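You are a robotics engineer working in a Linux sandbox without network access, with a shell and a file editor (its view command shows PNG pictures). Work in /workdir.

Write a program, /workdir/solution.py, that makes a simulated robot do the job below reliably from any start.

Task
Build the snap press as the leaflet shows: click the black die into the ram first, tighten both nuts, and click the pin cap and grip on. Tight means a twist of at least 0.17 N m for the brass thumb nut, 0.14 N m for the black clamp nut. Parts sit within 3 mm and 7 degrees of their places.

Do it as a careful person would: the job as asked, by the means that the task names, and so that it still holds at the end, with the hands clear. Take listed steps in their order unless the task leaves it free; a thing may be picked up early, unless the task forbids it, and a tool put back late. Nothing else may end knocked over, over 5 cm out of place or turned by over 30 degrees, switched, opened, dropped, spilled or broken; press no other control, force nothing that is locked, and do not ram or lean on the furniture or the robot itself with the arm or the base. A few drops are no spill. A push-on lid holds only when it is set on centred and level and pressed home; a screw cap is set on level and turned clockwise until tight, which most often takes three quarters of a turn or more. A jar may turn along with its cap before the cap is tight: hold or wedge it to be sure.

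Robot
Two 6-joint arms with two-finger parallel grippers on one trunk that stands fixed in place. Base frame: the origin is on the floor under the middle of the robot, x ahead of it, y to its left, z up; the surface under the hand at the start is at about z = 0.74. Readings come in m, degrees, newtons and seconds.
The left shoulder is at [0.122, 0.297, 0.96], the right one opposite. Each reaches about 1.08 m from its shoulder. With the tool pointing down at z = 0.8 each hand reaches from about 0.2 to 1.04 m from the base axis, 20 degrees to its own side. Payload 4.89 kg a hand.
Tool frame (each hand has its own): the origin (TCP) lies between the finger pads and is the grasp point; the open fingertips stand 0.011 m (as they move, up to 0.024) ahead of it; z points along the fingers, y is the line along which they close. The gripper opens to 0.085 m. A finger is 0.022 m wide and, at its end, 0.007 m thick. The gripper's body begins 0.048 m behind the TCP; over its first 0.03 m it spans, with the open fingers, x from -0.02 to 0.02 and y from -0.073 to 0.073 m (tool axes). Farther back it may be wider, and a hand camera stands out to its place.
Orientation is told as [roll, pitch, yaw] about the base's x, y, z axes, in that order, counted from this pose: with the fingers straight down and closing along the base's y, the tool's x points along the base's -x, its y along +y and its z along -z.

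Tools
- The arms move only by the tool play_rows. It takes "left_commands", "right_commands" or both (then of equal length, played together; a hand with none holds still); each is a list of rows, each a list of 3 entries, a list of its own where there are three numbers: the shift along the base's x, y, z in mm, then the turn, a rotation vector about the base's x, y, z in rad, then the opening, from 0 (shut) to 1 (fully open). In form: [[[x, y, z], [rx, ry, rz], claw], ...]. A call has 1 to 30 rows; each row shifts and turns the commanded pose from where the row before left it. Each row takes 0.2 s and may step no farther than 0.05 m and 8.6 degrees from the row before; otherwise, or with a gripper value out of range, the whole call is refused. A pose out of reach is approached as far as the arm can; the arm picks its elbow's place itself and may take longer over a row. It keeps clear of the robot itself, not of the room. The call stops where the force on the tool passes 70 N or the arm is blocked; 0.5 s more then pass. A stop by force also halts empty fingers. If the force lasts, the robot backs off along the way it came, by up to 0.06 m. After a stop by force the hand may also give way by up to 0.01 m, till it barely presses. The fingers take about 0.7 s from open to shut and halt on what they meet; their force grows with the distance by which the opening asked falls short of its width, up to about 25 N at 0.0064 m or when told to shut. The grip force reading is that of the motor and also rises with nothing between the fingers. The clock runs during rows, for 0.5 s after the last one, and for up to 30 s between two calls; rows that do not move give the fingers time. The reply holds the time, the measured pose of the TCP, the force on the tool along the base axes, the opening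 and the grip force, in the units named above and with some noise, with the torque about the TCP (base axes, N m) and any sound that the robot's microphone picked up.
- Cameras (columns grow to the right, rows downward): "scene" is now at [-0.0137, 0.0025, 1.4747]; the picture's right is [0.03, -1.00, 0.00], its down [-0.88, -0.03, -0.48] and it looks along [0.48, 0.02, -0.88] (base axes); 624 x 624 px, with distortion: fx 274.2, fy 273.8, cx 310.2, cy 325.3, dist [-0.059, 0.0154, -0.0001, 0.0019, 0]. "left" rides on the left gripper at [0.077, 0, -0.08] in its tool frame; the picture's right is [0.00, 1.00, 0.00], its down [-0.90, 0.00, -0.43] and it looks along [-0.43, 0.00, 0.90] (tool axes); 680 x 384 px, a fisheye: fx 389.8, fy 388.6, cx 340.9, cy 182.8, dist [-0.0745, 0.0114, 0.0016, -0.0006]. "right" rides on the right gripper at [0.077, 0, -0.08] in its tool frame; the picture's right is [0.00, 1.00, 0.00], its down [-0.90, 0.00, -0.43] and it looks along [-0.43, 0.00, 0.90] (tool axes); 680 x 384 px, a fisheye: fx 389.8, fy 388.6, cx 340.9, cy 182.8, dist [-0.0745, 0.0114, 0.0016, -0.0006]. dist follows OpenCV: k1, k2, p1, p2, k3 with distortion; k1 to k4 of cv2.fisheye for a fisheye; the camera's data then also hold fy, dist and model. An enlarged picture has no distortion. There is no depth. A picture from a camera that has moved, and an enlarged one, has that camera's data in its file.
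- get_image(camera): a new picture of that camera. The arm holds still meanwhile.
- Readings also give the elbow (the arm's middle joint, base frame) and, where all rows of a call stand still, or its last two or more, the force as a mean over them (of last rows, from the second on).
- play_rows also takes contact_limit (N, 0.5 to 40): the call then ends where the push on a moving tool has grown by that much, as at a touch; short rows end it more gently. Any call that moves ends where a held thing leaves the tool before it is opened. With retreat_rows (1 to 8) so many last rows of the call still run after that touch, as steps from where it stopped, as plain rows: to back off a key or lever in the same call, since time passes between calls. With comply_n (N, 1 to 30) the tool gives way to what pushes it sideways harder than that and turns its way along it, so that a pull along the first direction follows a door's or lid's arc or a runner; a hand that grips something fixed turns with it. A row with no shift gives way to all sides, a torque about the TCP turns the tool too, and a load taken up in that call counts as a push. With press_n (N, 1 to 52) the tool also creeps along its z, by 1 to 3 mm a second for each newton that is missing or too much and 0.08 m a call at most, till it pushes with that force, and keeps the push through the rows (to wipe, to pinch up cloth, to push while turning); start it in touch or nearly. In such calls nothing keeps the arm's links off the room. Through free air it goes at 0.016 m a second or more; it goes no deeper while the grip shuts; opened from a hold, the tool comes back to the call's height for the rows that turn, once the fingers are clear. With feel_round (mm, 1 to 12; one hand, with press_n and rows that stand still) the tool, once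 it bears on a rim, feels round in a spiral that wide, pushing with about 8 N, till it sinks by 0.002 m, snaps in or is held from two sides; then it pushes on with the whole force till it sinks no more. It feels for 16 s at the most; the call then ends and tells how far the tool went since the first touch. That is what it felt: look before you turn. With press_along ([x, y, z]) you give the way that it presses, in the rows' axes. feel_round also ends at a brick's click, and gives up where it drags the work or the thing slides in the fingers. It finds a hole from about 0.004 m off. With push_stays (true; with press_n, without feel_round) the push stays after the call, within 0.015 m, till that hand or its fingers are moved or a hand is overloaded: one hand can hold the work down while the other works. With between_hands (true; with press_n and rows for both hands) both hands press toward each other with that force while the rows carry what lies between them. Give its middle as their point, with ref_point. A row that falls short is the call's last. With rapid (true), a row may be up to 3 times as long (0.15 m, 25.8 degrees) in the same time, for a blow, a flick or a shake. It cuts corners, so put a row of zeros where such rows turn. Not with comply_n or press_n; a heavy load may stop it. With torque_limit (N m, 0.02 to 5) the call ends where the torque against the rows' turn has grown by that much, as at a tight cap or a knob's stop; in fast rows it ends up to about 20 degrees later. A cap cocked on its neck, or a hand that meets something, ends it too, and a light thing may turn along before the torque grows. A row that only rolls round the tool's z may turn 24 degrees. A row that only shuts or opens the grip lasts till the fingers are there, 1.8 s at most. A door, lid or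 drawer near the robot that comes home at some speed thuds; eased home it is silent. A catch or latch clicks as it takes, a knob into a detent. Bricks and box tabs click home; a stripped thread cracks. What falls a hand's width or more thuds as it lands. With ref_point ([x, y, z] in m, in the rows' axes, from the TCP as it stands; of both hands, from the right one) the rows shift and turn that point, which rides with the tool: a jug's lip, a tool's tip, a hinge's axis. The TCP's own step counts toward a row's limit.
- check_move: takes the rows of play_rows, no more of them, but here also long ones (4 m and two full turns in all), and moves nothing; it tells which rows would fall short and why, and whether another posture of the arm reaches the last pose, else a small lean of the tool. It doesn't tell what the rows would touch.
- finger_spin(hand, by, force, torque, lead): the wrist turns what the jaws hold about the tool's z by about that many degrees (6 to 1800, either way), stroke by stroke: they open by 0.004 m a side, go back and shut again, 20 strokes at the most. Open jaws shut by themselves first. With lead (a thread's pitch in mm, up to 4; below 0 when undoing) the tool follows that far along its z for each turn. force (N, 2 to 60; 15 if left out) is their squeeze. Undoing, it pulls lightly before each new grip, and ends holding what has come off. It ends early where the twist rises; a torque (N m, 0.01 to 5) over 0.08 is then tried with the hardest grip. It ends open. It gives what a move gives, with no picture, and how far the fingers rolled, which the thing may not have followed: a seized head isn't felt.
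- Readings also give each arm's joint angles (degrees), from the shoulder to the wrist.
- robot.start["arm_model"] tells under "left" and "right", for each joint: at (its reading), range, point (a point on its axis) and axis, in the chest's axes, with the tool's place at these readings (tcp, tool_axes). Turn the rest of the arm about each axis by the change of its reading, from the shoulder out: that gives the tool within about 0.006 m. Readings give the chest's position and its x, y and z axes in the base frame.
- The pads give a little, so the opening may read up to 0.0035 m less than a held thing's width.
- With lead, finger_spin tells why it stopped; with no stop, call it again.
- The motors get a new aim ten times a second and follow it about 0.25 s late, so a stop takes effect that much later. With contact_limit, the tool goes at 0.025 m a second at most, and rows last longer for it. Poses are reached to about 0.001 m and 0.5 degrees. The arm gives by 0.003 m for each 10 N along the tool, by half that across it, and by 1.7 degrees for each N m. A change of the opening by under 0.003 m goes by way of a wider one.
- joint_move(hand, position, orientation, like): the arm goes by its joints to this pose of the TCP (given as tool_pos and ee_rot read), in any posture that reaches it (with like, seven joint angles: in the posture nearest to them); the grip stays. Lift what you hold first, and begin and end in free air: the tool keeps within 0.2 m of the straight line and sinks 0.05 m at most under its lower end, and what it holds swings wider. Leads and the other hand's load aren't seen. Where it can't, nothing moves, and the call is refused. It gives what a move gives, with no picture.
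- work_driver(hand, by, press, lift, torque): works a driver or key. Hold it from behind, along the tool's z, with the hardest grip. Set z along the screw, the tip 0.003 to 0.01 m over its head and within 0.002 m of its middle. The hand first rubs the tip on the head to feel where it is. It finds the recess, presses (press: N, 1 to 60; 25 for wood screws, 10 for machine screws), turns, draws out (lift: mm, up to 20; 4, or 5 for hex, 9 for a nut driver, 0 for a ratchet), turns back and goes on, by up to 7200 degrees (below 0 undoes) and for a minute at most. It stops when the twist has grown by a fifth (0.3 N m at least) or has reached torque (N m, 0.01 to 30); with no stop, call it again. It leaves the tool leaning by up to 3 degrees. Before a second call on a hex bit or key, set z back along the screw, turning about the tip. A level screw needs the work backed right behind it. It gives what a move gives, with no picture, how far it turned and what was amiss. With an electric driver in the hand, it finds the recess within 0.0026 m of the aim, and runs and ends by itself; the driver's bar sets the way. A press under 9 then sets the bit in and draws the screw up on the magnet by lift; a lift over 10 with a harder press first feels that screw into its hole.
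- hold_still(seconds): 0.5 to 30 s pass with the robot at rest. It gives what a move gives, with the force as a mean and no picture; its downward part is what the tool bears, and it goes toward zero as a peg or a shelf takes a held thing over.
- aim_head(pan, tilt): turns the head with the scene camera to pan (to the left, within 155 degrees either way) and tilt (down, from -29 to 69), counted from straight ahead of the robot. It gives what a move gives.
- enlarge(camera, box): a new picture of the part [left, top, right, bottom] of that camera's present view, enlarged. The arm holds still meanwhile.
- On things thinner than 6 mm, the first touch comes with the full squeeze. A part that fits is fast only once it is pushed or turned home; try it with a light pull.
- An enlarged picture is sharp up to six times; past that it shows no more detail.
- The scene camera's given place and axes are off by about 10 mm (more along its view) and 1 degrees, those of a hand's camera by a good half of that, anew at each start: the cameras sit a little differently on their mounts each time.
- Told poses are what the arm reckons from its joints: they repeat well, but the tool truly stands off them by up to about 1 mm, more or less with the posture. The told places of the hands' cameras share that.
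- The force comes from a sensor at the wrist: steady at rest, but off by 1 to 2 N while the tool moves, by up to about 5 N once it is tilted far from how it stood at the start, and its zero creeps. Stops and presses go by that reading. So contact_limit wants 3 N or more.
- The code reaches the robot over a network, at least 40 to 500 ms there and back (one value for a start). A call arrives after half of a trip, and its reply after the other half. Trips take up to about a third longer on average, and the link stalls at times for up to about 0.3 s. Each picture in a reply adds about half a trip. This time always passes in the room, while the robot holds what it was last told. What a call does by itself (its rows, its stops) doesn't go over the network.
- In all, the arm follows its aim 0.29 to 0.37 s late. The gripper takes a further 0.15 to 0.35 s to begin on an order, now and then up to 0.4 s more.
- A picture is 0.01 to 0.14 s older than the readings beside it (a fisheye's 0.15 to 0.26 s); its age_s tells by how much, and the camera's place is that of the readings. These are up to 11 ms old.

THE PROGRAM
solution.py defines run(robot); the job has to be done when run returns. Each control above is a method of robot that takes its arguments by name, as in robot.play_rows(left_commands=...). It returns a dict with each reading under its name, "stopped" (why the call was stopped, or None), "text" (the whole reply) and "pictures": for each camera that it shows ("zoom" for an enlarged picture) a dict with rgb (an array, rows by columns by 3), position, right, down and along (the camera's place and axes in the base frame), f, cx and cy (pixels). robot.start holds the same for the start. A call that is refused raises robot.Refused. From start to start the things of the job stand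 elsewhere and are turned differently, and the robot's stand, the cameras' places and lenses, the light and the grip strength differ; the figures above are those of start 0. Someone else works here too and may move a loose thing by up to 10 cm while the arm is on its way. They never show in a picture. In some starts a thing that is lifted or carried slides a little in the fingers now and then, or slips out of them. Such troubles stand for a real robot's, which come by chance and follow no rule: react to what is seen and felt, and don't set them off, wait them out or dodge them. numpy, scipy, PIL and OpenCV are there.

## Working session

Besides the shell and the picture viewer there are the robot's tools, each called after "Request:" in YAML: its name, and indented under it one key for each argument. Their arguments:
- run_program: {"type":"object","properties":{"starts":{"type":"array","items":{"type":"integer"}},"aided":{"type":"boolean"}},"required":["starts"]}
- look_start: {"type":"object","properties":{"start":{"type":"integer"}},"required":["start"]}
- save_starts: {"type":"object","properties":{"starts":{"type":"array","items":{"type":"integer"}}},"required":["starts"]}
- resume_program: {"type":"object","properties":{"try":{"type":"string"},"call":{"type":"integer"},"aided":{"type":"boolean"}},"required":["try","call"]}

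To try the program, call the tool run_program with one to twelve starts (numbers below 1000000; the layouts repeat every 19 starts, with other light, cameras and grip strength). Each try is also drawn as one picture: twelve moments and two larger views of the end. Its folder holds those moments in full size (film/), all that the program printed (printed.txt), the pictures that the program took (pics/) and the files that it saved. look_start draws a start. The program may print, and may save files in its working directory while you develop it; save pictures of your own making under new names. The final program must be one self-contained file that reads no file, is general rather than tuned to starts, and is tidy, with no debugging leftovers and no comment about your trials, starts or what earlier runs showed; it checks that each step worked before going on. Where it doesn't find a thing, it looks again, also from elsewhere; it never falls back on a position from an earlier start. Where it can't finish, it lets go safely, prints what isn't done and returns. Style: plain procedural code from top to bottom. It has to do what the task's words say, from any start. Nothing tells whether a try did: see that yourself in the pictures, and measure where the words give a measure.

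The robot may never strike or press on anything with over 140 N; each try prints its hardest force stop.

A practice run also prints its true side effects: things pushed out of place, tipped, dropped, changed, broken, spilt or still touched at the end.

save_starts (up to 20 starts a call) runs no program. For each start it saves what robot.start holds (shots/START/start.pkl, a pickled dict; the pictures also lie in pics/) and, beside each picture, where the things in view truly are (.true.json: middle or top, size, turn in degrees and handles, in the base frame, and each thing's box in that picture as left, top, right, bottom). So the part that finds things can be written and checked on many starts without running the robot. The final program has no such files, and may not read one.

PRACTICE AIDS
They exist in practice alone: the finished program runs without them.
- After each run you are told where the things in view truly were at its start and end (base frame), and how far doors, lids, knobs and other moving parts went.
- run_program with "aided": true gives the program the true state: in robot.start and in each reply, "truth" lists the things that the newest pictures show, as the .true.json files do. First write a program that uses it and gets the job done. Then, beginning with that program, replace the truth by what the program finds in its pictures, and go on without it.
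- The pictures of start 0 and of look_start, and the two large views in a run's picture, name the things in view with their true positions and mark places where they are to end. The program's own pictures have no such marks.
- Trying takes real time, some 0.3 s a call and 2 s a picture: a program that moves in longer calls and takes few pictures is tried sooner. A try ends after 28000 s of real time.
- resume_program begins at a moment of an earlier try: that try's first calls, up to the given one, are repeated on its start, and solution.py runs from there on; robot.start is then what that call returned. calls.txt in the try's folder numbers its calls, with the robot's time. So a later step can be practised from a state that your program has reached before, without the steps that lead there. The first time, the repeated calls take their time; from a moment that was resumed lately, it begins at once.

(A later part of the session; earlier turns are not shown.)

```bash
cd /workdir && cat src/50_survey* src/55_find*
```

```text
# ---------------------------------------------------------------- where the board and the cameras really are

def tint(view, points):
    """The middling colour at those of the points that the view takes in."""
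    uv = project(view, points)
    return np.median(sample(view["rgb"], uv[inside(view, uv)][None])[0], axis=0)


def mat_points():
    x, y = np.meshgrid(np.arange(-160, 101, 17), np.arange(-420, 421, 17))
    return apply(S["press"], np.stack([x, y, 0 * x], -1)[abs(y) > 75])


def fixtures(view, P, lines=True):
    things = np.vstack([FRAME["tri"], FITTINGS["tri"]])
    return [(view, FRAME, P, None), (view, FITTINGS, P, apply(P, FRAME["tri"])),
            (view, GRID if lines else BOARD, P, apply(P, things))]


def refixed(view, fix):
    return dict(view, T=view["told"] @ fix)


def find_board(view):
    """The rough pose of the press, from the green of its board."""
    best, start = (-np.inf, None), S["press"]
    for yaw in range(-30, 31, 2):
        P = pose(start[:3, 3], turn(Z, yaw))
        x, y = np.meshgrid(np.arange(-500, 501, 5.0), np.arange(-850, 851, 5.0))
        r, g, b = np.moveaxis(np.log(sample(view["rgb"], project(view, apply(P, np.stack([x, y, 0 * x], -1)))) + 6.0), 2, 0)
        green = (g - r).clip(-0.3, 0.45)
        inner, outer = cv2.blur(green, (57, 173)), cv2.blur(green, (65, 181))
        score = (inner - (outer * 65 * 181 - inner * 57 * 173) / (65 * 181 - 57 * 173))[86:-86, 28:-28]
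        at = np.unravel_index(score.argmax(), score.shape)
        if score[at] > best[0]:
            best = score[at], P @ pose([x[86:, 28:][at] + 30, y[86:, 28:][at], 0])
    if best[0] < 0.1:
        raise RuntimeError("the kit's board is not in sight")
    return best[1]


def align_scene(views, reaches, lines):
    """Corrects the scene camera's pose by the board and the frame; returns the corrected views."""
    fix, aim = S["fix"]["scene"], pose(apply(inv(views[0]["told"] @ S["fix"]["scene"]), S["press"][:3, 3]))
    fixed = lambda x: fix @ nudged(aim, x) @ inv(aim)
    x = adjust(lambda x: [item for view in views for item in fixtures(refixed(view, fixed(x)), S["press"], lines)],
               [15, 15, 20, 0.03, 0.03, 0.03], reaches)
    S["fix"]["scene"] = fixed(x)
    return [refixed(view, fixed(x)) for view in views]


def find_leaflet(view):
    """The pose of the leaflet that stands behind the board, from its white face; None if none shows."""
    P = S["press"]
    paper = (hue(view, "steel") > 0.3) | (view["rgb"].min(2) > 235)
    paper = cv2.morphologyEx(paper.astype(np.uint8), cv2.MORPH_OPEN, np.ones((3, 3)))
    paper = cv2.morphologyEx(paper, cv2.MORPH_CLOSE, np.ones((25, 25))).astype(np.float32)
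    y, up = np.meshgrid(np.arange(-250, 251, 10.0) + 5, np.arange(-35, 100, 10.0))
    face = np.stack([up * np.where(up > 0, 97 / 265, 1), y, up.clip(0)], -1).reshape(-1, 3)
    sign = np.where((abs(y) < 210) & (up > 0), 1.0, -1.0).ravel()
    guesses = [P @ pose([x, side, -9], turn(Z, yaw)) for x in range(115, 260, 8) for side in range(-200, 201, 10) for yaw in range(-24, 25, 3)]
    scores = np.array([(sample(paper, project(view, apply(T, face))[None])[0] - 0.5) @ sign / len(sign) for T in guesses])
    if scores.max() < 0.2:
        return None
    moved = lambda x: nudged(guesses[scores.argmax()], [x[0], x[1], 0, 0, 0, x[2]] * np.ones(6))
    return moved(adjust(lambda x: [(view, LEAFLET, moved(x), apply(P, FRAME["tri"]))], [8, 8, 0.05], (6, 4, 2)))


def move_world(P):
    """Takes P as the press's pose, and everything that was found beside the press along with it."""
    change = P @ inv(S["press"])
    told = S["lens"]["scene"]["told"]
    S["fix"]["scene"] = inv(told) @ change @ told @ S["fix"]["scene"]
    S.update(press=P, at={name: change @ T for name, T in S["at"].items()}, leaflets=[change @ T for T in S["leaflets"]])


def align_hands(views, board_known):
    """Finds how the hands' cameras sit on their mounts, and where the press stands, from views of the frame and the board's lines."""
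    P, centre, fix = S["press"], apply(S["press"], [0, 0, 15]), dict(S["fix"])
    press = lambda x: nudged(P, np.r_[x[:3], 0, 0, x[3]])
    fixes = lambda x: {hand: nudged(fix[hand], x[4 + 6 * i:10 + 6 * i]) for i, hand in enumerate(HANDS)}
    spread = np.array(([0.3, 0.3, 0.3, 0.001] if board_known else [20, 20, 5, 0.03]) + [5, 5, 12, 0.012, 0.012, 0.012] * 2)
    seen = []
    for view in views:
        if inside(view, project(view, centre), 40):
            _, _, slide = scan(view, FRAME, "blue", S["fixed"][np.abs(S["fixed"][:, 1]) < 61], [P], centre, 60, 55)[0]
            seen.append((view, project(view, centre) + slide))
    misses = lambda x: np.concatenate([x / spread] + [
        (project(refixed(view, fixes(x)[view["camera"]]), apply(press(x), [0, 0, 15])) - uv) / 3 for view, uv in seen])
    x = least_squares(misses, np.zeros(16), x_scale=spread, loss="soft_l1").x
    for reaches, lines in (((10, 7, 5), False), ((5, 3, 2, 1.5, 1, 1), True)):
        staged = lambda x: [item for view in views for item in fixtures(refixed(view, fixes(x)[view["camera"]]), press(x), lines)]
        x = adjust(staged, spread, reaches, x, 400)
    move_world(press(x))
    S["fix"].update(fixes(x))
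    return min(np.concatenate([support(*item, 0.6) for item in fixtures(refixed(view, S["fix"][view["camera"]]), S["press"])[::2]]).mean()
               for view in views)


# ---------------------------------------------------------------- finding parts

def middle(name, T):
    return apply(T, PARTS[name]["centre"])


def grounded(name, T, eye):
    """T slid along the line of sight till the part rests on the board or table."""
    ray = middle(name, T) - eye
    for _ in range(2):
        points = apply(T, PARTS[name]["skin"])
        least, most = ((points[:, 2] - floor(points, rim)).min() for rim in (3, -3))
        T = shifted(T, -ray * (max(least, 0) + min(most, 0)) / ray[2])
    return T


def may_lean(name, T):
    """Whether the part lies over the board's edge or against one of its fittings."""
    points = apply(T, PARTS[name]["skin"])
    heights = np.r_[floor(points, 3), floor(points, -3)]
    low, high = points.min(0)[None], points.max(0)[None]
    return np.ptp(heights) > 1 or box_gap(apply(S["press"], S["fixed"][S["fixed"][:, 2] > 3]), low, high) < 4


def nearest_rest(name, T):
    """The least rotation that would lay the part in one of its resting poses."""
    down = -T[2, :3]
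    ways = PARTS[name]["rests"]
    if PARTS[name]["spins"]:
        ways = [turn(Z, heading(down)) @ way for way in ways]
    return swing(T[:3, :3] @ min(ways, key=lambda way: angle(way, down)), -Z)


def fit(views, name, T, spread, reaches, screens=None):
    """The pose near T that fits the views best; spread is how far off T may be, in mm and degrees about the base's axes."""
    centre = pose(middle(name, T))
    moved = lambda x: nudged(centre, x) @ inv(centre) @ T
    spread = np.r_[spread[:3], np.radians(spread[3:])]
    return moved(adjust(lambda x: [(view, PARTS[name]["shape"], moved(x), screens) for view in views], spread, reaches))


def likeness(view, name, T, screens=None, loose=False):
    """About 1 where the picture shows the part at T, and under 0.5 where it does not."""
    info, centre = PARTS[name], middle(name, T)
    scale = pixels_per_mm(view, centre)
    edges = support(view, info["shape"], T, screens, 0.3 + 0.35 / scale + 0.3 * (name == "spring")).mean()
    small = cropped(view, project(view, centre), (1.4 * info["size"] + 6) * scale, min(1, 45 / info["size"] / scale))
    body, colour = silhouette(small, info["shape"], T), hue(small, info["colour"])
    free = np.ones_like(body) if screens is None else 1 - silhouette(small, dict(tri=screens), np.eye(4))
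    halo = (cv2.dilate(body, np.ones((11, 11))) - cv2.dilate(body, np.ones((3, 3)))) * free
    filled, spilt, clear = ((c * mask).sum() / (mask.sum() + 1) for c, mask in ((colour, body * free), (colour, halo), (hue(small, "ground"), halo)))
    shown = inside(view, project(view, apply(T, info["skin"]))).mean()
    score = edges + 0.4 * (min(filled * (2.5 if info["colour"] == "steel" else 1.2), 1) - 1.5 * spilt) - loose * max(0.45 - clear, 0)
    return score * min(shown + 0.15, 1)


def fit_loose(view, name, T, lean, screens):
    """The likeness and the pose of the best fit near T of a part that lies loose, and may lean by about so many degrees."""
    coarse = max(PARTS[name]["size"] / 11, 2)
    for reaches in ((coarse, coarse, coarse * 0.6), (coarse * 0.6, 1, 0.8, 0.6)):
        T = grounded(name, fit([view], name, T, [5, 5, 0.3, lean, lean, 10], reaches, screens), view["T"][:3, 3])
    tilt = np.degrees(np.linalg.norm(rotvec(nearest_rest(name, T))))
    return likeness(view, name, T, screens, True) - min(tilt, 10) * 0.008, T


def identify(view, name, uv, window, screens=None, guess=None):
    """The likeness and the pose of the best fit of a loose part near the pixel uv; guess is how it lay before."""
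    info, eye = PARTS[name], view["T"][:3, 3]
    centred = lambda R, at: grounded(name, pose(spot_at(view, at, S["press"][2, 3]) - R @ info["centre"], R), eye)
    kinds = [[centred(turn(Z, yaw) @ swing(down, -Z), uv) for yaw in
              ([0] if info["spins"] and abs(down[2]) > 0.99 else range(0, 360, 12 if info["spins"] else 8))] for down in info["rests"]]
    if info["spins"] and any(may_lean(name, T) for kind in kinds for T in kind[::6]):
        kinds.append([centred(turn(Z, yaw) @ turn(Y, tilt), uv) for tilt in (20, 42, 65, 115, 140) for yaw in range(0, 360, 24)])
    kind_of = {id(T): k for k, kind in enumerate(kinds) for T in kind}
    ranked = scan(view, info["shape"], info["colour"], info["cloud"], sum(kinds, []), middle(name, kinds[0][0]), info["size"], window)
    tried, fits = [], [(-1, kinds[0][0])]
    for rough, T, slide in ranked:
        kind, axes = kind_of[id(T)], T[:3, 2:3] if info["spins"] else T[:3, :3]
        alike = [other for k, other in tried if k == kind]
        if rough > ranked[0][0] - 0.2 and len(alike) < 3 - (len(tried) > 4) * 2 and all(np.abs(axes - other).max() > 0.3 for other in alike):
            tried.append((kind, axes))
            T = centred(T[:3, :3], uv + slide)
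            fits.append(fit_loose(view, name, T, 15 if kind == len(info["rests"]) else 7 if may_lean(name, T) else 0.2, screens))
    if guess is not None:
        fits += [fit_loose(view, name, guess, lean, screens) for lean in (0.2, 7)]
    best = lambda: max(fits, key=lambda f: f[0] + 0.08 * (guess is not None and apart(name, f[1], guess) < 8))
    score, T = best()
    if not info["spins"] and 0.45 < score < 1.05 and may_lean(name, T):
        fits += [fit_loose(view, name, turned(T, turn(level(yaw), 12), middle(name, T)), 7, screens) for yaw in range(0, 360, 60)]
    return best()


def blobs(view, colour, known):
    """The middles, in pixels, and the areas, in square mm, of the patches of a colour outside the known mask."""
    scale = pixels_per_mm(view, spot_at(view, np.array(view["rgb"].shape[1::-1]) / 2, S["press"][2, 3]))
    disc = lambda mm: cv2.getStructuringElement(cv2.MORPH_ELLIPSE, (int(mm * scale) | 1,) * 2)
    mask = (hue(view, colour) > 0.5).astype(np.uint8) * (1 - cv2.dilate(known, disc(4)))
    if colour == "steel":
        mask = cv2.morphologyEx(mask, cv2.MORPH_CLOSE, disc(2.5))
    mask = cv2.morphologyEx(cv2.morphologyEx(mask, cv2.MORPH_OPEN, disc(3.5)), cv2.MORPH_CLOSE, disc(7))
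    _, _, stats, middles = cv2.connectedComponentsWithStats(mask)
    return [(uv, area / scale ** 2) for uv, area in zip(middles[1:], stats[1:, 4]) if area > 30 * scale ** 2]


def search(view, names, screens=None):
    """Looks for the named parts in an enlarged picture; returns the pose of each that it finds."""
    things = [(FRAME, S["press"]), (FITTINGS, S["press"])] + [(LEAFLET, T) for T in S["leaflets"]]
    things += [(PARTS[name]["shape"], T) for name, T in S["at"].items() if name not in names]
    things += [(dict(tri=screens), np.eye(4))] * (screens is not None)
    known, found = np.max([silhouette(view, *thing) for thing in things], axis=0), {}
    for colour in sorted({PARTS[name]["colour"] for name in names}):
        kin, spots = [name for name in names if PARTS[name]["colour"] == colour], blobs(view, colour, known)
        scores, poses = np.zeros((len(kin), len(spots))), {}
        for i, j in np.ndindex(scores.shape):
            info, (uv, area) = PARTS[kin[i]], spots[j]
            share = area / np.sort(info["high"] - info["low"])[1:].prod()
            if (0.02 if colour == "steel" else 0.1) < share < 3.5:
                window = info["size"] * (0.9 if colour == "steel" or share < 0.35 else 0.45)
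                scores[i, j], poses[i, j] = identify(view, kin[i], uv, window, screens)
        for i, j in sorted(zip(*linear_sum_assignment(scores * (scores > 0.68), maximize=True)), key=lambda ij: -scores[ij]):
            if scores[i, j] > 0.68 and not any(overlap(kin[i], poses[i, j], *other) for other in found.items()):
                found[kin[i]] = poses[i, j]
                S.setdefault("scores", {})[kin[i]] = scores[i, j]
    return found


def overlap(name, T, other, U):
    """Whether two parts at these poses would take up the same room."""
    near = lambda a, A, b, B: np.linalg.norm(apply(A, PARTS[a]["cloud"]) - middle(b, B), axis=1).min() < 12
    return near(name, T, other, U) or near(other, U, name, T)


def screens_for(view, *but):
    """The triangles of all that may hide something in the view: the frame, the fingers and every part but the named ones."""
    things = [(PARTS[name]["shape"], T) for name, T in dict(S["at"], frame=S["press"]).items() if name not in but] + [(FITTINGS, S["press"])]
    tri = [apply(T, shape["tri"]) for shape, T in things]
    for hand, load in S["held"].items():
        T = view["tool"] if hand == view["camera"] else tool(hand)
        tri.append(finger_mesh(hand, T))
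        if load and load[0] not in but:
            tri.append(apply(T @ load[1], PARTS[load[0]]["shape"]["tri"]))
    tri = np.vstack(tri)
    uv = project(view, tri)
    return tri[(uv.max(1) > 0).all(1) & (uv.min(1) < view["rgb"].shape[1::-1]).all(1)]


def scene_tiles():
    """Enlarged pictures from the scene camera that cover the board and the table around it."""
    return [close_view("scene", apply(S["press"], corners([x - 150, y - 145, 0], [x + 150, y + 145, 40])), 2)
            for x in (-140, 160) for y in (420, 140, -140, -420)]


def take_stock(view, names):
    """Looks for the named parts in a view, twice, as one part may hide another; returns those not found."""
    for _ in range(2):
        found = search(view, names, screens_for(view, *names)) if names else {}
        S["at"].update(found)
        names = [name for name in names if name not in found]
        if not found:
            break
    return names


def take_viewpoint(hand, target, distance, yaws, slants):
    """Takes the hand's camera to the first place that it reaches of those from which it sees the target so; False if there is none."""
    cloud = obstacles(hand=OTHER[hand])
    for T in (viewpoint(hand, target, distance, yaw, slant) for slant in slants for yaw in yaws):
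        if posture(hand, T)[0] > 3 and clearance(hand, T, 85, cloud) > 20 and travel(hand, T):
            set_claw(hand, 85)
            return True
    return False


def wide_view(hand):
    return close_view(hand, apply(tool(hand), corners([-200, -200, 81], [200, 200, 81])))


def seek(names):
    """Finds the named parts anew: with the scene camera, then with each hand's camera from several places."""
    for name in names:
        S["at"].pop(name, None)
    free = [hand for hand in HANDS if not S["held"][hand]]
    for hand in free:
        park(hand)
    names = take_stock(plan_view(scene_tiles(), [-285, -560], [300, 560], 1.6), names)
    for x, y in ((-170, 350), (-170, 90), (90, 350), (90, 130), (-60, 540), (-60, 230)):
        for hand in free:
            target = apply(S["press"], [x, SIDE[hand] * y, 0])
            yaws = heading(target - S["arm"][hand]["base"]) + np.array([0, 45, -45, 90, -90, 135, -135])
            if names and take_viewpoint(hand, target, 360, yaws, (8, 20, 32)):
                names = take_stock(wide_view(hand), names)
                park(hand)
    if names:
        raise RuntimeError("not found: " + ", ".join(names))


def locate(names):
    """Seeks those of the named parts whose places are not known."""
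    if set(names) - set(S["at"]):
        seek([name for name in names if name not in S["at"]])


def survey():
    """Finds the board, the leaflet and every part, and how the three cameras really sit."""
    for hand in HANDS:
        park(hand)
    order("aim_head", pan=0, tilt=56)
    S["press"] = find_board(whole_view("scene"))
    sight = S["press"][:3, 3] - S["lens"]["scene"]["T"][:3, 3]
    order("aim_head", pan=float(heading(sight)), tilt=float(90 - angle(sight, -Z)))
    view = whole_view("scene")
    S["press"] = find_board(view)
    for depth in (0, 30, -30):
        S["fix"]["scene"] = pose([0, 0, depth])
        view, = align_scene([view], (20, 14, 10, 7, 5, 4, 3), False)
        tiles = align_scene(scene_tiles(), (5, 3, 2, 1), True)
        if np.concatenate([support(*fixtures(tile, S["press"])[2], 0.6) for tile in tiles]).mean() > 0.6:
            break
    else:
        raise RuntimeError("the board does not look as it should")
    plan = plan_view(tiles, [-285, -560], [300, 560], 1.6)
    S["mat"]["scene"] = tint(plan, mat_points())
    S["leaflets"] = [T for T in [find_leaflet(plan)] if T is not None]
    S["at"] = {name: S["press"] @ T for name, T in CRADLED.items()}
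    missing = take_stock(plan, [name for name in PARTS if name not in (*CRADLED, "frame", "ram with die")])
    views = []
    for hand in HANDS:
        set_claw(hand, 85)
        for y, yaw, slant, distance in ((110, 0, 8, 400), (50, -80, 25, 340), (40, 0, 45, 330), (50, 80, 22, 340)):
            if travel(hand, viewpoint(hand, apply(S["press"], [-40, SIDE[hand] * y, 0]), distance, SIDE[hand] * yaw, slant)):
                views.append(wide_view(hand))
                S["mat"].setdefault(hand, tint(views[-1], mat_points()))
        park(hand)
    if len(S["mat"]) < 3 or align_hands(views, False) < 0.25:
        raise RuntimeError("the hands' cameras do not make out the frame")
    if missing:
        attempt(lambda: seek(missing))
```

```bash
cd /workdir && cat src/60_plan* src/70_handle*
```

```text
# ---------------------------------------------------------------- choosing grasps

def grasps(name):
    """The ways to hold a part: tool poses in the part's axes, the part's widths there, and how poor each hold is."""
    if name not in S["grasps"]:
        info, found = PARTS[name], []
        for (width, points, axes), lean in ((hold, lean) for hold in info["holds"] for lean in range(0, 360, 15)):
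            endwise = info["spins"] and axes[2, 2] < 0.5
            if endwise and lean:
                continue
            R, reach, boxes = axes @ turn(Y, lean), tip(width), gripper(width + 2.4)
            spots, cloud, centre, options = points @ turn(Y, lean), info["cloud"] @ R, info["centre"] @ R, []
            low, high = spots.min(0), spots.max(0)
            step = max(3, (high[0] - low[0]) / 9)
            sideways = int(((high[0] - low[0]) / 2 + 7) / step)
            for x in (low[0] + high[0]) / 2 + step * np.arange(-sideways, sideways + 1):
                for z in np.arange(low[2] + 4, high[2] + 11, max(1.5, (high[2] - low[2]) / 12)) - reach:
                    on = spots[(abs(spots[:, 0] - x) < 10.5) & (abs(spots[:, 2] - z - reach + 18.5) < 17.5)]
                    if len(on) > 6:
                        mid = on.mean(0)
                        spread = np.sqrt(((on - mid) ** 2).sum(1).mean())
                        strain = info["grams"] * np.linalg.norm((centre - mid)[::2]) / (spread + 1) / 1000
                        depth = z + reach - mid[2]
                        options.append((0.6 * max(4.5 - spread, 0) + strain + ((mid[0] - x) / 9) ** 2 + 0.5 * max(5.5 - depth, 0) + 0.02 * depth, x, z))
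            for cost, x, z in options:
                local = cloud - [x, low[1], z]
                local[:, 1] = abs(local[:, 1])
                if cost < 4 and box_gap(local, boxes[:2, 0], boxes[:2, 1]) > 0.8 and box_gap(local, boxes[2:, 0], boxes[2:, 1]) > 3:
                    flips = (0,) if info["spins"] and not endwise else (0, 180)
                    found += [(pose(R @ [x, low[1], z], R @ turn(Z, flip)), width, cost + endwise) for flip in flips]
        S["grasps"][name] = [np.array(column) for column in zip(*found)]
    return S["grasps"][name]


def station(name, T, cloud, hands=HANDS, way=None, suits=None, extra=0.0):
    """What each hand and grasp costs with the part at T: lying loose, or in its place, which it enters along way (in mm).

    suits(tool poses, grasps) adds a cost of its own. The gaps to the cloud are looked into later, for the best ones only.
    """
    G, widths, _ = grasps(name)
    spins = np.array([T])
    if PARTS[name]["spins"]:
        T = T @ pose(axes=turn(Z, heading(T[2, :2]) * (abs(T[2, 2]) < 0.9999)))
        spins = np.array([T @ pose(axes=turn(Z, a)) for a in range(0, 360, 15)])
    down, askew = (np.einsum("sj,gj->gs", spins[:, 2, :3], G[:, :3, i]) for i in (2, 1))
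    g, s = np.nonzero((down < -0.45) & (abs(askew) < 0.24) if way is None else (down < 0.1) & ((abs(askew) < 0.4) | (name == "lever")))
    W = spins[s] @ G[g]
    base = (np.degrees(np.arccos(np.clip(-down[g, s], -1, 1))) / 42) ** 2 + 3 * abs(askew[g, s]) + extra
    for width in np.unique(widths):
        same = widths[g] == width
        room = np.minimum(headroom(W[same], width, 2), headroom(W[same], width + 9, None) - 2)
        base[same] += np.where(room < 1.2, np.inf, 0.3 * np.maximum(3 - room, 0))
    base = base + (suits(W, G[g]) if suits else 0)
    g, s, W, base = (a[np.isfinite(base)] for a in (g, s, W, base))
    cost = np.full((2, len(G), len(spins)), np.inf, np.float32)
    for hand in hands:
        spare, last, balls = posture(hand, W)
        spare = np.min([spare, posture(hand, W + pose(60 * Z) - np.eye(4))[0], (balls[..., 2].min(-1) - S["press"][2, 3] - 70) / 2], axis=0)
        over = np.maximum(-SIDE[hand] * W[:, 1, 3], -SIDE[hand] * balls[:, 1, 1])
        strained = np.maximum(25 - spare, 0) * 0.04 + np.maximum(10 - spare, 0) * 0.2 + (last / 150) ** 2 * 0.5 + np.maximum(over - 120, 0) / 70
        cost[HANDS.index(hand), g, s] = base + np.where((spare < 2) | (over > 330), np.inf, strained)
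    aside = apply(inv(S["press"]), middle(name, T))[1]
    return dict(spins=spins, cost=cost, best=cost.min(2), cloud=cloud, way=way, sure={}, across=np.where([[aside < 85], [aside > -85]], np.inf, 0))


def backed(W, by):
    return shifted(W, -by * W[:3, 2])


def look_into(name, place, h, g):
    """Adds the cost of tight gaps for a grasp's best turn at a station; True if that had been done already."""
    s = place["cost"][h, g].argmin()
    if (h, g, s) in place["sure"]:
        return True
    G, widths, _ = grasps(name)
    W, way = place["spins"][s] @ G[g], place["way"]
    if way is None:
        poses, opening, least = [W, backed(W, 14), backed(W, 35), backed(W, HOVER), shifted(W, 15 * Z), shifted(W, 45 * Z)], widths[g] + 7, 1.3
    else:
        poses, opening, least = [W, shifted(W, -way / 2), shifted(W, -way), backed(W, 14), backed(W, 35)], widths[g] + 8, 0.8
    gap = 99
    for T in poses:
        gap = min(gap, clearance(HANDS[h], T, opening, place["cloud"]))
        if gap < least or posture(HANDS[h], T)[0] < 1:
            gap = -np.inf
            break
    alike = lambda T: np.linalg.norm((T - W)[:3, 3]) < 130 and np.linalg.norm((T - W)[:3, :3]) < 0.7
    if gap > 0 and (clearance(HANDS[h], W, widths[g], place["cloud"]) < least or any(hand == HANDS[h] and alike(T) for hand, T in S["barred"])):
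        gap = -np.inf
    place["sure"][h, g, s] = W
    place["cost"][h, g, s] += 0.15 * max(3 + 7 * (way is None) - gap, 0) + 0.5 * max(5 * (way is None) - gap, 0) if gap > 0 else np.inf
    place["best"][h, g] = place["cost"][h, g].min()
    return False


def free_spots(name, cloud):
    """The roomiest places on the board, two on each side of the frame, not far from the middle of the robot."""
    local = apply(inv(S["press"]), cloud)
    tall = cKDTree(local[local[:, 2] > 2, :2])
    margin = min(PARTS[name]["size"], 45) + 14
    x, y = np.meshgrid(np.arange(-170 + margin, 111 - margin, 10), np.arange(-430 + margin, 431 - margin, 10))
    spots = np.c_[x.ravel(), y.ravel()]
    room = tall.query(spots)[0]
    world = apply(S["press"], np.c_[spots, 0 * room])
    worth = np.minimum(room, 100) - 0.1 * np.linalg.norm(world[:, :2] - [470, 0], axis=1)
    chosen = []
    for side in (1, -1, 1, -1):
        chosen.append(world[np.where(side * spots[:, 1] > 90, worth, -np.inf).argmax()])
        worth[np.linalg.norm(world - chosen[-1], axis=1) < 130] = -np.inf
    return chosen


def resting(name, spot, down, yaw):
    R = turn(Z, yaw) @ swing(down, -Z)
    T = pose(spot - R @ PARTS[name]["centre"], R)
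    return shifted(T, (spot[2] - apply(T, PARTS[name]["skin"])[:, 2].min()) * Z)


def stopovers(name, cloud, hands, downs=None, drop=0):
    """Stations at which the part can be set down on the board, or let go of drop mm above it."""
    info, places = PARTS[name], []
    tall = cKDTree(cloud[cloud[:, 2] > S["press"][2, 3] + 2, :2])
    for spot in free_spots(name, cloud):
        for down in downs or info["rests"]:
            upright = info["spins"] and abs(down[2]) > 0.99
            for yaw in [0] if upright else range(0, 360, 30):
                T = resting(name, spot, down, yaw)
                points = apply(T, info["skin"])
                foot = points[points[:, 2] < spot[2] + 0.7]
                tippy = (middle(name, T)[2] - spot[2]) / max(np.ptp(foot[:, :2], axis=0).max(), 1)
                if tippy < 3 and tall.query(points[:, :2])[0].min() > 14 and floor(points, -8).min() > spot[2] - 1:
                    places.append(station(name, shifted(T, drop * Z), cloud, hands, extra=0.3 * tippy + 0.3 * (info["spins"] and not upright)))
    return places


def plan(name, goals, hands, own_side=False):
    """The first leg of the best way to take a part to one of the goal stations, with up to two stopovers.

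    With own_side, the last leg begins on its hand's side of the frame.
    Returns the hand, the grasp's number, the tool's poses at both ends and whether the leg ends at a goal; None if there is no way.
    """
    cloud, poor = obstacles(name), grasps(name)[2]
    start, stops, drops = station(name, S["at"][name], cloud, hands), [], [0, 6]
    leaving = lambda place, layers, k: place["best"] + poor + layers[k] + (place["across"] if own_side and k == 0 else 0)
    for _ in range(6000):
        arrivals = [np.array([goal["best"] for goal in goals])]
        layers = [arrivals[0].min(0)]
        for k in range(2 * bool(stops)):
            arrivals.append(np.array([stop["best"] + leaving(stop, layers, k).min() + 2.5 for stop in stops]))
            layers.append(arrivals[-1].min(0))
        total = np.array([leaving(start, layers, k) for k in range(len(layers))])
        depth, h, g = np.unravel_index(total.argmin(), total.shape)
        if drops and np.isfinite(start["best"]).any() and total.min() > (7 if len(drops) == 2 else 40):
            stops = stopovers(name, cloud, hands, drop=drops.pop(0))
            continue
        if not np.isfinite(total.min()):
            break
        legs = [(start, h, g)]
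        for k in range(depth, -1, -1):
            place = (stops if k else goals)[arrivals[k][:, h, g].argmin()]
            legs.append((place, h, g))
            if k:
                h, g = np.unravel_index(leaving(place, layers, k - 1).argmin(), place["best"].shape)
                legs.append((place, h, g))
        if all([look_into(name, *leg) for leg in legs]):
            ends = [place["sure"][h, g, place["cost"][h, g].argmin()] for place, h, g in legs[:2]]
            S["last plan"] = round(total.min(), 1).item(), [(HANDS[h], round(angle(p["sure"][h, g, p["cost"][h, g].argmin()][:3, 2], -Z))) for p, h, g in legs]
            return HANDS[legs[0][1]], legs[0][2], ends[0], ends[1], depth == 0
    return None


# ---------------------------------------------------------------- picking up, carrying and setting down

def box_of(name, T, margin=0):
    return apply(T, corners(PARTS[name]["low"] - margin, PARTS[name]["high"] + margin))


def aligned(name, T, like):
    """The pose T of a round part, turned about its own axis so as to be nearest to the pose like."""
    if not PARTS[name]["spins"]:
        return T
    return pose(T[:3, 3], swing(like[:3, 2], T[:3, 2]) @ like[:3, :3])


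def upending(name, T, like):
    """For a part that is the same either way up, the change that brings its pose T nearest to the pose like."""
    return EITHER_WAY_UP[name] if name in EITHER_WAY_UP and T[:3, 2] @ like[:3, 2] < 0 else np.eye(4)


def apart(name, T, U):
    """How far the points of a part are from each other, at most, between two of its poses."""
    points = PARTS[name]["skin"]
    return np.linalg.norm(apply(aligned(name, T, U), points) - apply(U, points), axis=1).max()


def look_at_loose(hand, name):
    """Measures a loose part afresh with the hand's camera; if it is not near its last place, it is sought everywhere."""
    old = S["at"][name]
    view = close_view(hand, box_of(name, old, 22))
    screens, eye, best = screens_for(view, name), view["T"][:3, 3], (0, old)
    points = apply(old, PARTS[name]["skin"])
    if (points[:, 2] - floor(points, 3)).min() > 4:
        T = fit([view], name, old, [3, 3, 0.7, 0.5, 0.5, 0.5], (4, 3, 2, 1, 0.6, 0.4), screens)
        best = likeness(view, name, T, screens), T
    elif inside(view, project(view, middle(name, old))):
        best = identify(view, name, project(view, middle(name, old)), 8 + 0.15 * PARTS[name]["size"], screens, old)
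        lean = 8 if may_lean(name, best[1]) else 0.2
        T = fit([view], name, best[1], [2, 2, 0.4 + 0.15 * lean, lean, lean, 3], (1, 0.7, 0.5, 0.4), screens)
        rest = nearest_rest(name, T)
        if np.linalg.norm(rotvec(rest)) < np.radians(3.5 if PARTS[name]["spins"] else 2):
            T = fit([view], name, grounded(name, turned(T, rest, middle(name, T)), eye), [2, 2, 0.4, 0.2, 0.2, 3], (0.7, 0.5, 0.4), screens)
        best = likeness(view, name, T, screens, True), T
    T = best[1] @ upending(name, best[1], old)
    if best[0] > (0.6 if apart(name, T, old) < 4 else 0.8):
        S["at"][name] = aligned(name, T, old) if angle(T[:3, 2], old[:3, 2]) < 45 else T
    else:
        del S["at"][name]
        if take_stock(wide_view(hand), [name]):
            seek([name])
    return apart(name, S["at"][name], old)


def holding(hand):
    """Whether the fingers still stand apart by the width of what they took."""
    return -5 < opening_of(hand) - S["width"][hand] < 2.5


def look_in_hand(hand):
    """Measures how the part sits in the fingers, where it may have slid or swung; False, with the hand emptied, if it is gone."""
    name, H = S["held"][hand]
    if not holding(hand):
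        S["held"][hand] = None
        ungrip(hand, 4)
        return False
    view = close_view(hand, box_of(name, tool(hand) @ H, 7))
    base, info, screens, pads = view["tool"], PARTS[name], finger_mesh(hand, view["tool"]), (tip(S["width"][hand]) - 7) * Z
    swung = [base @ turned(H, turn(Y, a), pads) for a in range(-60, 61, 5)]
    ranked = scan(view, info["shape"], info["colour"], info["cloud"], swung, middle(name, base @ H), info["size"], 14)[:4]
    down, scale = inv(base)[:3, :3] @ view["T"][:3, 1], pixels_per_mm(view, middle(name, base @ H))
    starts = [(shifted(H, by * Y), [1, 0.5, 0.8, 0.01, 0.04, 0.01]) for by in (0, 1.1, -1.1)]
    starts += [(shifted(H, by * Z), [0.7, 0.7, 4, 0.01, 0.06, 0.01]) for by in (3, 6, -4)]
    starts += [(shifted(inv(base) @ T, down * slide[1] / scale), [6, 0.7, 6, 0.01, 0.1, 0.01]) for _, T, slide in ranked]
    best = 0.5, H
    for start, spread in starts:
        moved = lambda x: nudged(pose(pads), x) @ pose(-pads) @ start
        U = moved(adjust(lambda x: [(view, info["shape"], base @ moved(x), screens)], spread, (2.5, 2, 1.4, 1, 0.7, 0.5, 0.35, 0.25)))
        slip, swing_by = np.abs(apply(U @ inv(H), pads) - pads), np.linalg.norm(rotvec(U[:3, :3] @ H[:3, :3].T))
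        odds = 0.1 * (spread[2] < 1 and np.hypot(*slip[::2]) < 1.8) - min(slip @ [0.03, 0.01, 0.012] + 0.2 * swing_by, 0.2)
        best = max(best, (likeness(view, name, base @ U, screens) + odds, U), key=lambda b: b[0])
    S["held"][hand] = name, best[1]
    return True


def grip(hand, width):
    """Shuts the fingers on something that wide; True if they met it."""
    S["width"][hand] = width
    set_claw(hand, width - 9)
    return holding(hand)


def ungrip(hand, by=8):
    """Opens the fingers by a little; what they held stays where it is."""
    if S["held"][hand]:
        name, H = S["held"][hand]
        S["at"][name] = tool(hand) @ H
    set_claw(hand, S["width"][hand] + by)
    S["held"][hand], S["width"][hand] = None, 0


def seize(hand, name, g, W):
    """Shuts the fingers on a part with grasp g, the tool about at W; False if it lies otherwise than thought, or is not met."""
    G, width, cloud = grasps(name)[0][g], grasps(name)[1][g], obstacles(name)
    room = lambda spare: min(headroom(W, width + spare, None) + 1, *(clearance(hand, backed(W, by), width + spare, cloud) for by in (0, 14, 35)))
    park(OTHER[hand])
    S["claw"][hand] = width + next((spare for spare, least in ((26, 9), (14, 4), (10, 4)) if room(spare) > least), 7)
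    if not get_to(hand, backed(W, HOVER)) or look_at_loose(hand, name) > 4 + 0.04 * PARTS[name]["size"]:
        return False
    T = aligned(name, S["at"][name], W @ inv(G))
    W = shifted(T @ G, max(1.2 - headroom(T @ G, width, 2), 0) * Z)
    if not can_finish(hand, W):
        return False
    play(hand, [backed(W, 24)], stride=30)
    if play(hand, [W], stride=5, contact_limit=7)["stopped"] or not grip(hand, width):
        back_off(hand, name)
        return False
    del S["at"][name]
    H = inv(tool(hand)) @ T
    H = turned(H, swing(H[:3, :3] @ G[:3, 1], Y), np.zeros(3))
    S["held"][hand] = name, shifted(H, -apply(H, G[:3, 3])[1] * Y)
    return True


def back_off(hand, name):
    """Opens the fingers after a grasp that failed, and looks where the part is now."""
    set_claw(hand, max(S["claw"][hand], opening_of(hand) + 14))
    S["width"][hand] = 0
    play(hand, [backed(S["aim"][hand], HOVER)], stride=25)
    look_at_loose(hand, name)


def seat_of(name, base=None):
    """A part's pose in its place, the way in, and how many mm before its seat it enters."""
    on, offset, way, depth, _ = SEATS[name]
    base = pose_of(on) if base is None else base
    return base @ offset, base[:3, :3] @ way, depth


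def pose_of(name):
    return S["press"] if name == "frame" else S["at"][name]


def engaged(name, T):
    """Whether a part at T is in its place, or part of the way in."""
    if name not in SEATS or SEATS[name][0] not in (*S["at"], "frame"):
        return False
    seat, way, depth = seat_of(name)
    return apart(name, T @ upending(name, T, seat), seat) < depth + 3 and np.linalg.norm(np.cross(middle(name, T) - middle(name, seat), way)) < 5


def draw_out(hand):
    """Draws the held part back out of its place."""
    name, H = S["held"][hand]
    seat, way, depth = seat_of(name)
    shift_by(hand, -(middle(name, tool(hand) @ H) - middle(name, seat)) @ way * way - (depth + 15) * way, 4)


def take(hand, name, g, W):
    """Picks a part up; False if it did not come along."""
    if not seize(hand, name, g, W):
        return False
    W, T = S["aim"][hand], tool(hand) @ S["held"][hand][1]
    S["taken"][hand] = W
    if engaged(name, T):
        draw_out(hand)
    else:
        play(hand, [shifted(W, h * Z) for h in (2, 5, 12, 45)], stride=15)
    if not look_in_hand(hand):
        S["at"][name] = T
        back_off(hand, name)
    return bool(S["held"][hand])


def carry(hand, W):
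    """Takes the held part to the tool pose W and measures it there; False if there is no way, or if it fell and had to be sought."""
    name = S["held"][hand][0]
    try:
        arrived = get_to(hand, W)
    except RuntimeError:
        if holding(hand):
            raise
    if look_in_hand(hand):
        return arrived
    seek([name])
    return False


def feel_down(hand):
    """Lowers the held part by small steps till it bears on something, and lets go of it."""
    name, idle = S["held"][hand][0], force_on(hand)
    for _ in range(18):
        shift_by(hand, -0.55 * Z, rest=2)
        if (force_on(hand) - idle)[2] > 1.4:
            break
    ungrip(hand, 12)
    S["at"][name] = grounded(name, S["at"][name], middle(name, S["at"][name]) + Z)
    play(hand, [backed(S["aim"][hand], 12), backed(S["aim"][hand], HOVER)], stride=15)
    look_at_loose(hand, name)


def set_down(hand, W):
    """Lowers the held part on to the board with the tool about at W, lets go and backs away; False if it is still in the hand."""
    name, H = S["held"][hand]
    T = W @ H
    if carry(hand, shifted(W, 30 * Z)):
        H = S["held"][hand][1]
        T = turned(W @ H, nearest_rest(name, W @ H), middle(name, T))
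        if name == "ram with die":
            T = turned(T, swing(T[:3, 2], T[:3, 2] + 0.07 * Z), middle(name, T))  # A push from the side would unlatch the die.
        gap = min(apply(T, PARTS[name]["skin"])[:, 2].min() - S["press"][2, 3], headroom(T @ inv(H), S["width"][hand], 3))
        W = shifted(T @ inv(H), (3 - gap) * Z)
        play(hand, [shifted(W, 6 * Z), shifted(W, 4 * Z), shifted(W, 2 * Z), W], stride=5, twist=4, rest=3, contact_limit=7)
        feel_down(hand)
    return not S["held"][hand]


def lay_aside(hand):
    """Sets what the hand holds down on a free spot, turned as it was when it was taken, or else on what is under it."""
    if S["held"][hand]:
        name, H = S["held"][hand]
        cloud, W = obstacles(), S["taken"][hand]
        for spot in sorted(free_spots(name, cloud), key=lambda spot: -SIDE[hand] * (spot - S["press"][:3, 3])[1]) + [middle(name, W @ H)]:
            there = shifted(W, (spot - middle(name, W @ H)) * [1, 1, 0])
            if posture(hand, there)[0] > 1 and clearance(hand, there, S["width"][hand] + 12, cloud) > 1 and set_down(hand, there):
                return
        shift_by(hand, (TABLE - tool(hand)[2, 3]) * Z, 3, contact_limit=6)
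        feel_down(hand)


def make_room(name, hands):
    """Moves the nearest loose neighbour of a part that no hand can get at to a free spot."""
    gaps = {other: cKDTree(apply(T, PARTS[other]["cloud"])).query(apply(S["at"][name], PARTS[name]["skin"]))[0].min()
            for other, T in S["at"].items() if other != name and not engaged(other, T)}
    for other in sorted((other for other in gaps if gaps[other] < 75), key=gaps.get):
        leg = plan(other, stopovers(other, obstacles(), hands), hands)
        if leg:
            return take(leg[0], other, *leg[1:3]) and (set_down(leg[0], leg[3]) or lay_aside(leg[0]))
    raise RuntimeError(f"no hand can take the {name} to its place")


def bring(name, goals, pick=True):
    """Gets the part into a hand so that it can go to one of goals(); returns the hand and the tool's pose at that goal.

    Without pick, the part is only laid where a hand can take it up in that way while the other one is busy at the frame.
    """
    latched, hands = S["clicked"], [hand for hand in HANDS if hand != S["busy"]]
    for _ in range(12):
        locate([name])
        leg = plan(name, goals(), hands, bool(S["busy"]) or not pick)
        if not leg:
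            make_room(name, hands)
            continue
        hand, g, W, then, last = leg
        if last and not pick:
            return hand, then
        if take(hand, name, g, W):
            if last:
                return hand, then
            if not set_down(hand, then):
                lay_aside(hand)
        if latched and not S["clicked"]:
            raise RuntimeError(f"a latch came undone as the {name} was moved")
    raise RuntimeError(f"the {name} cannot be picked up")
```

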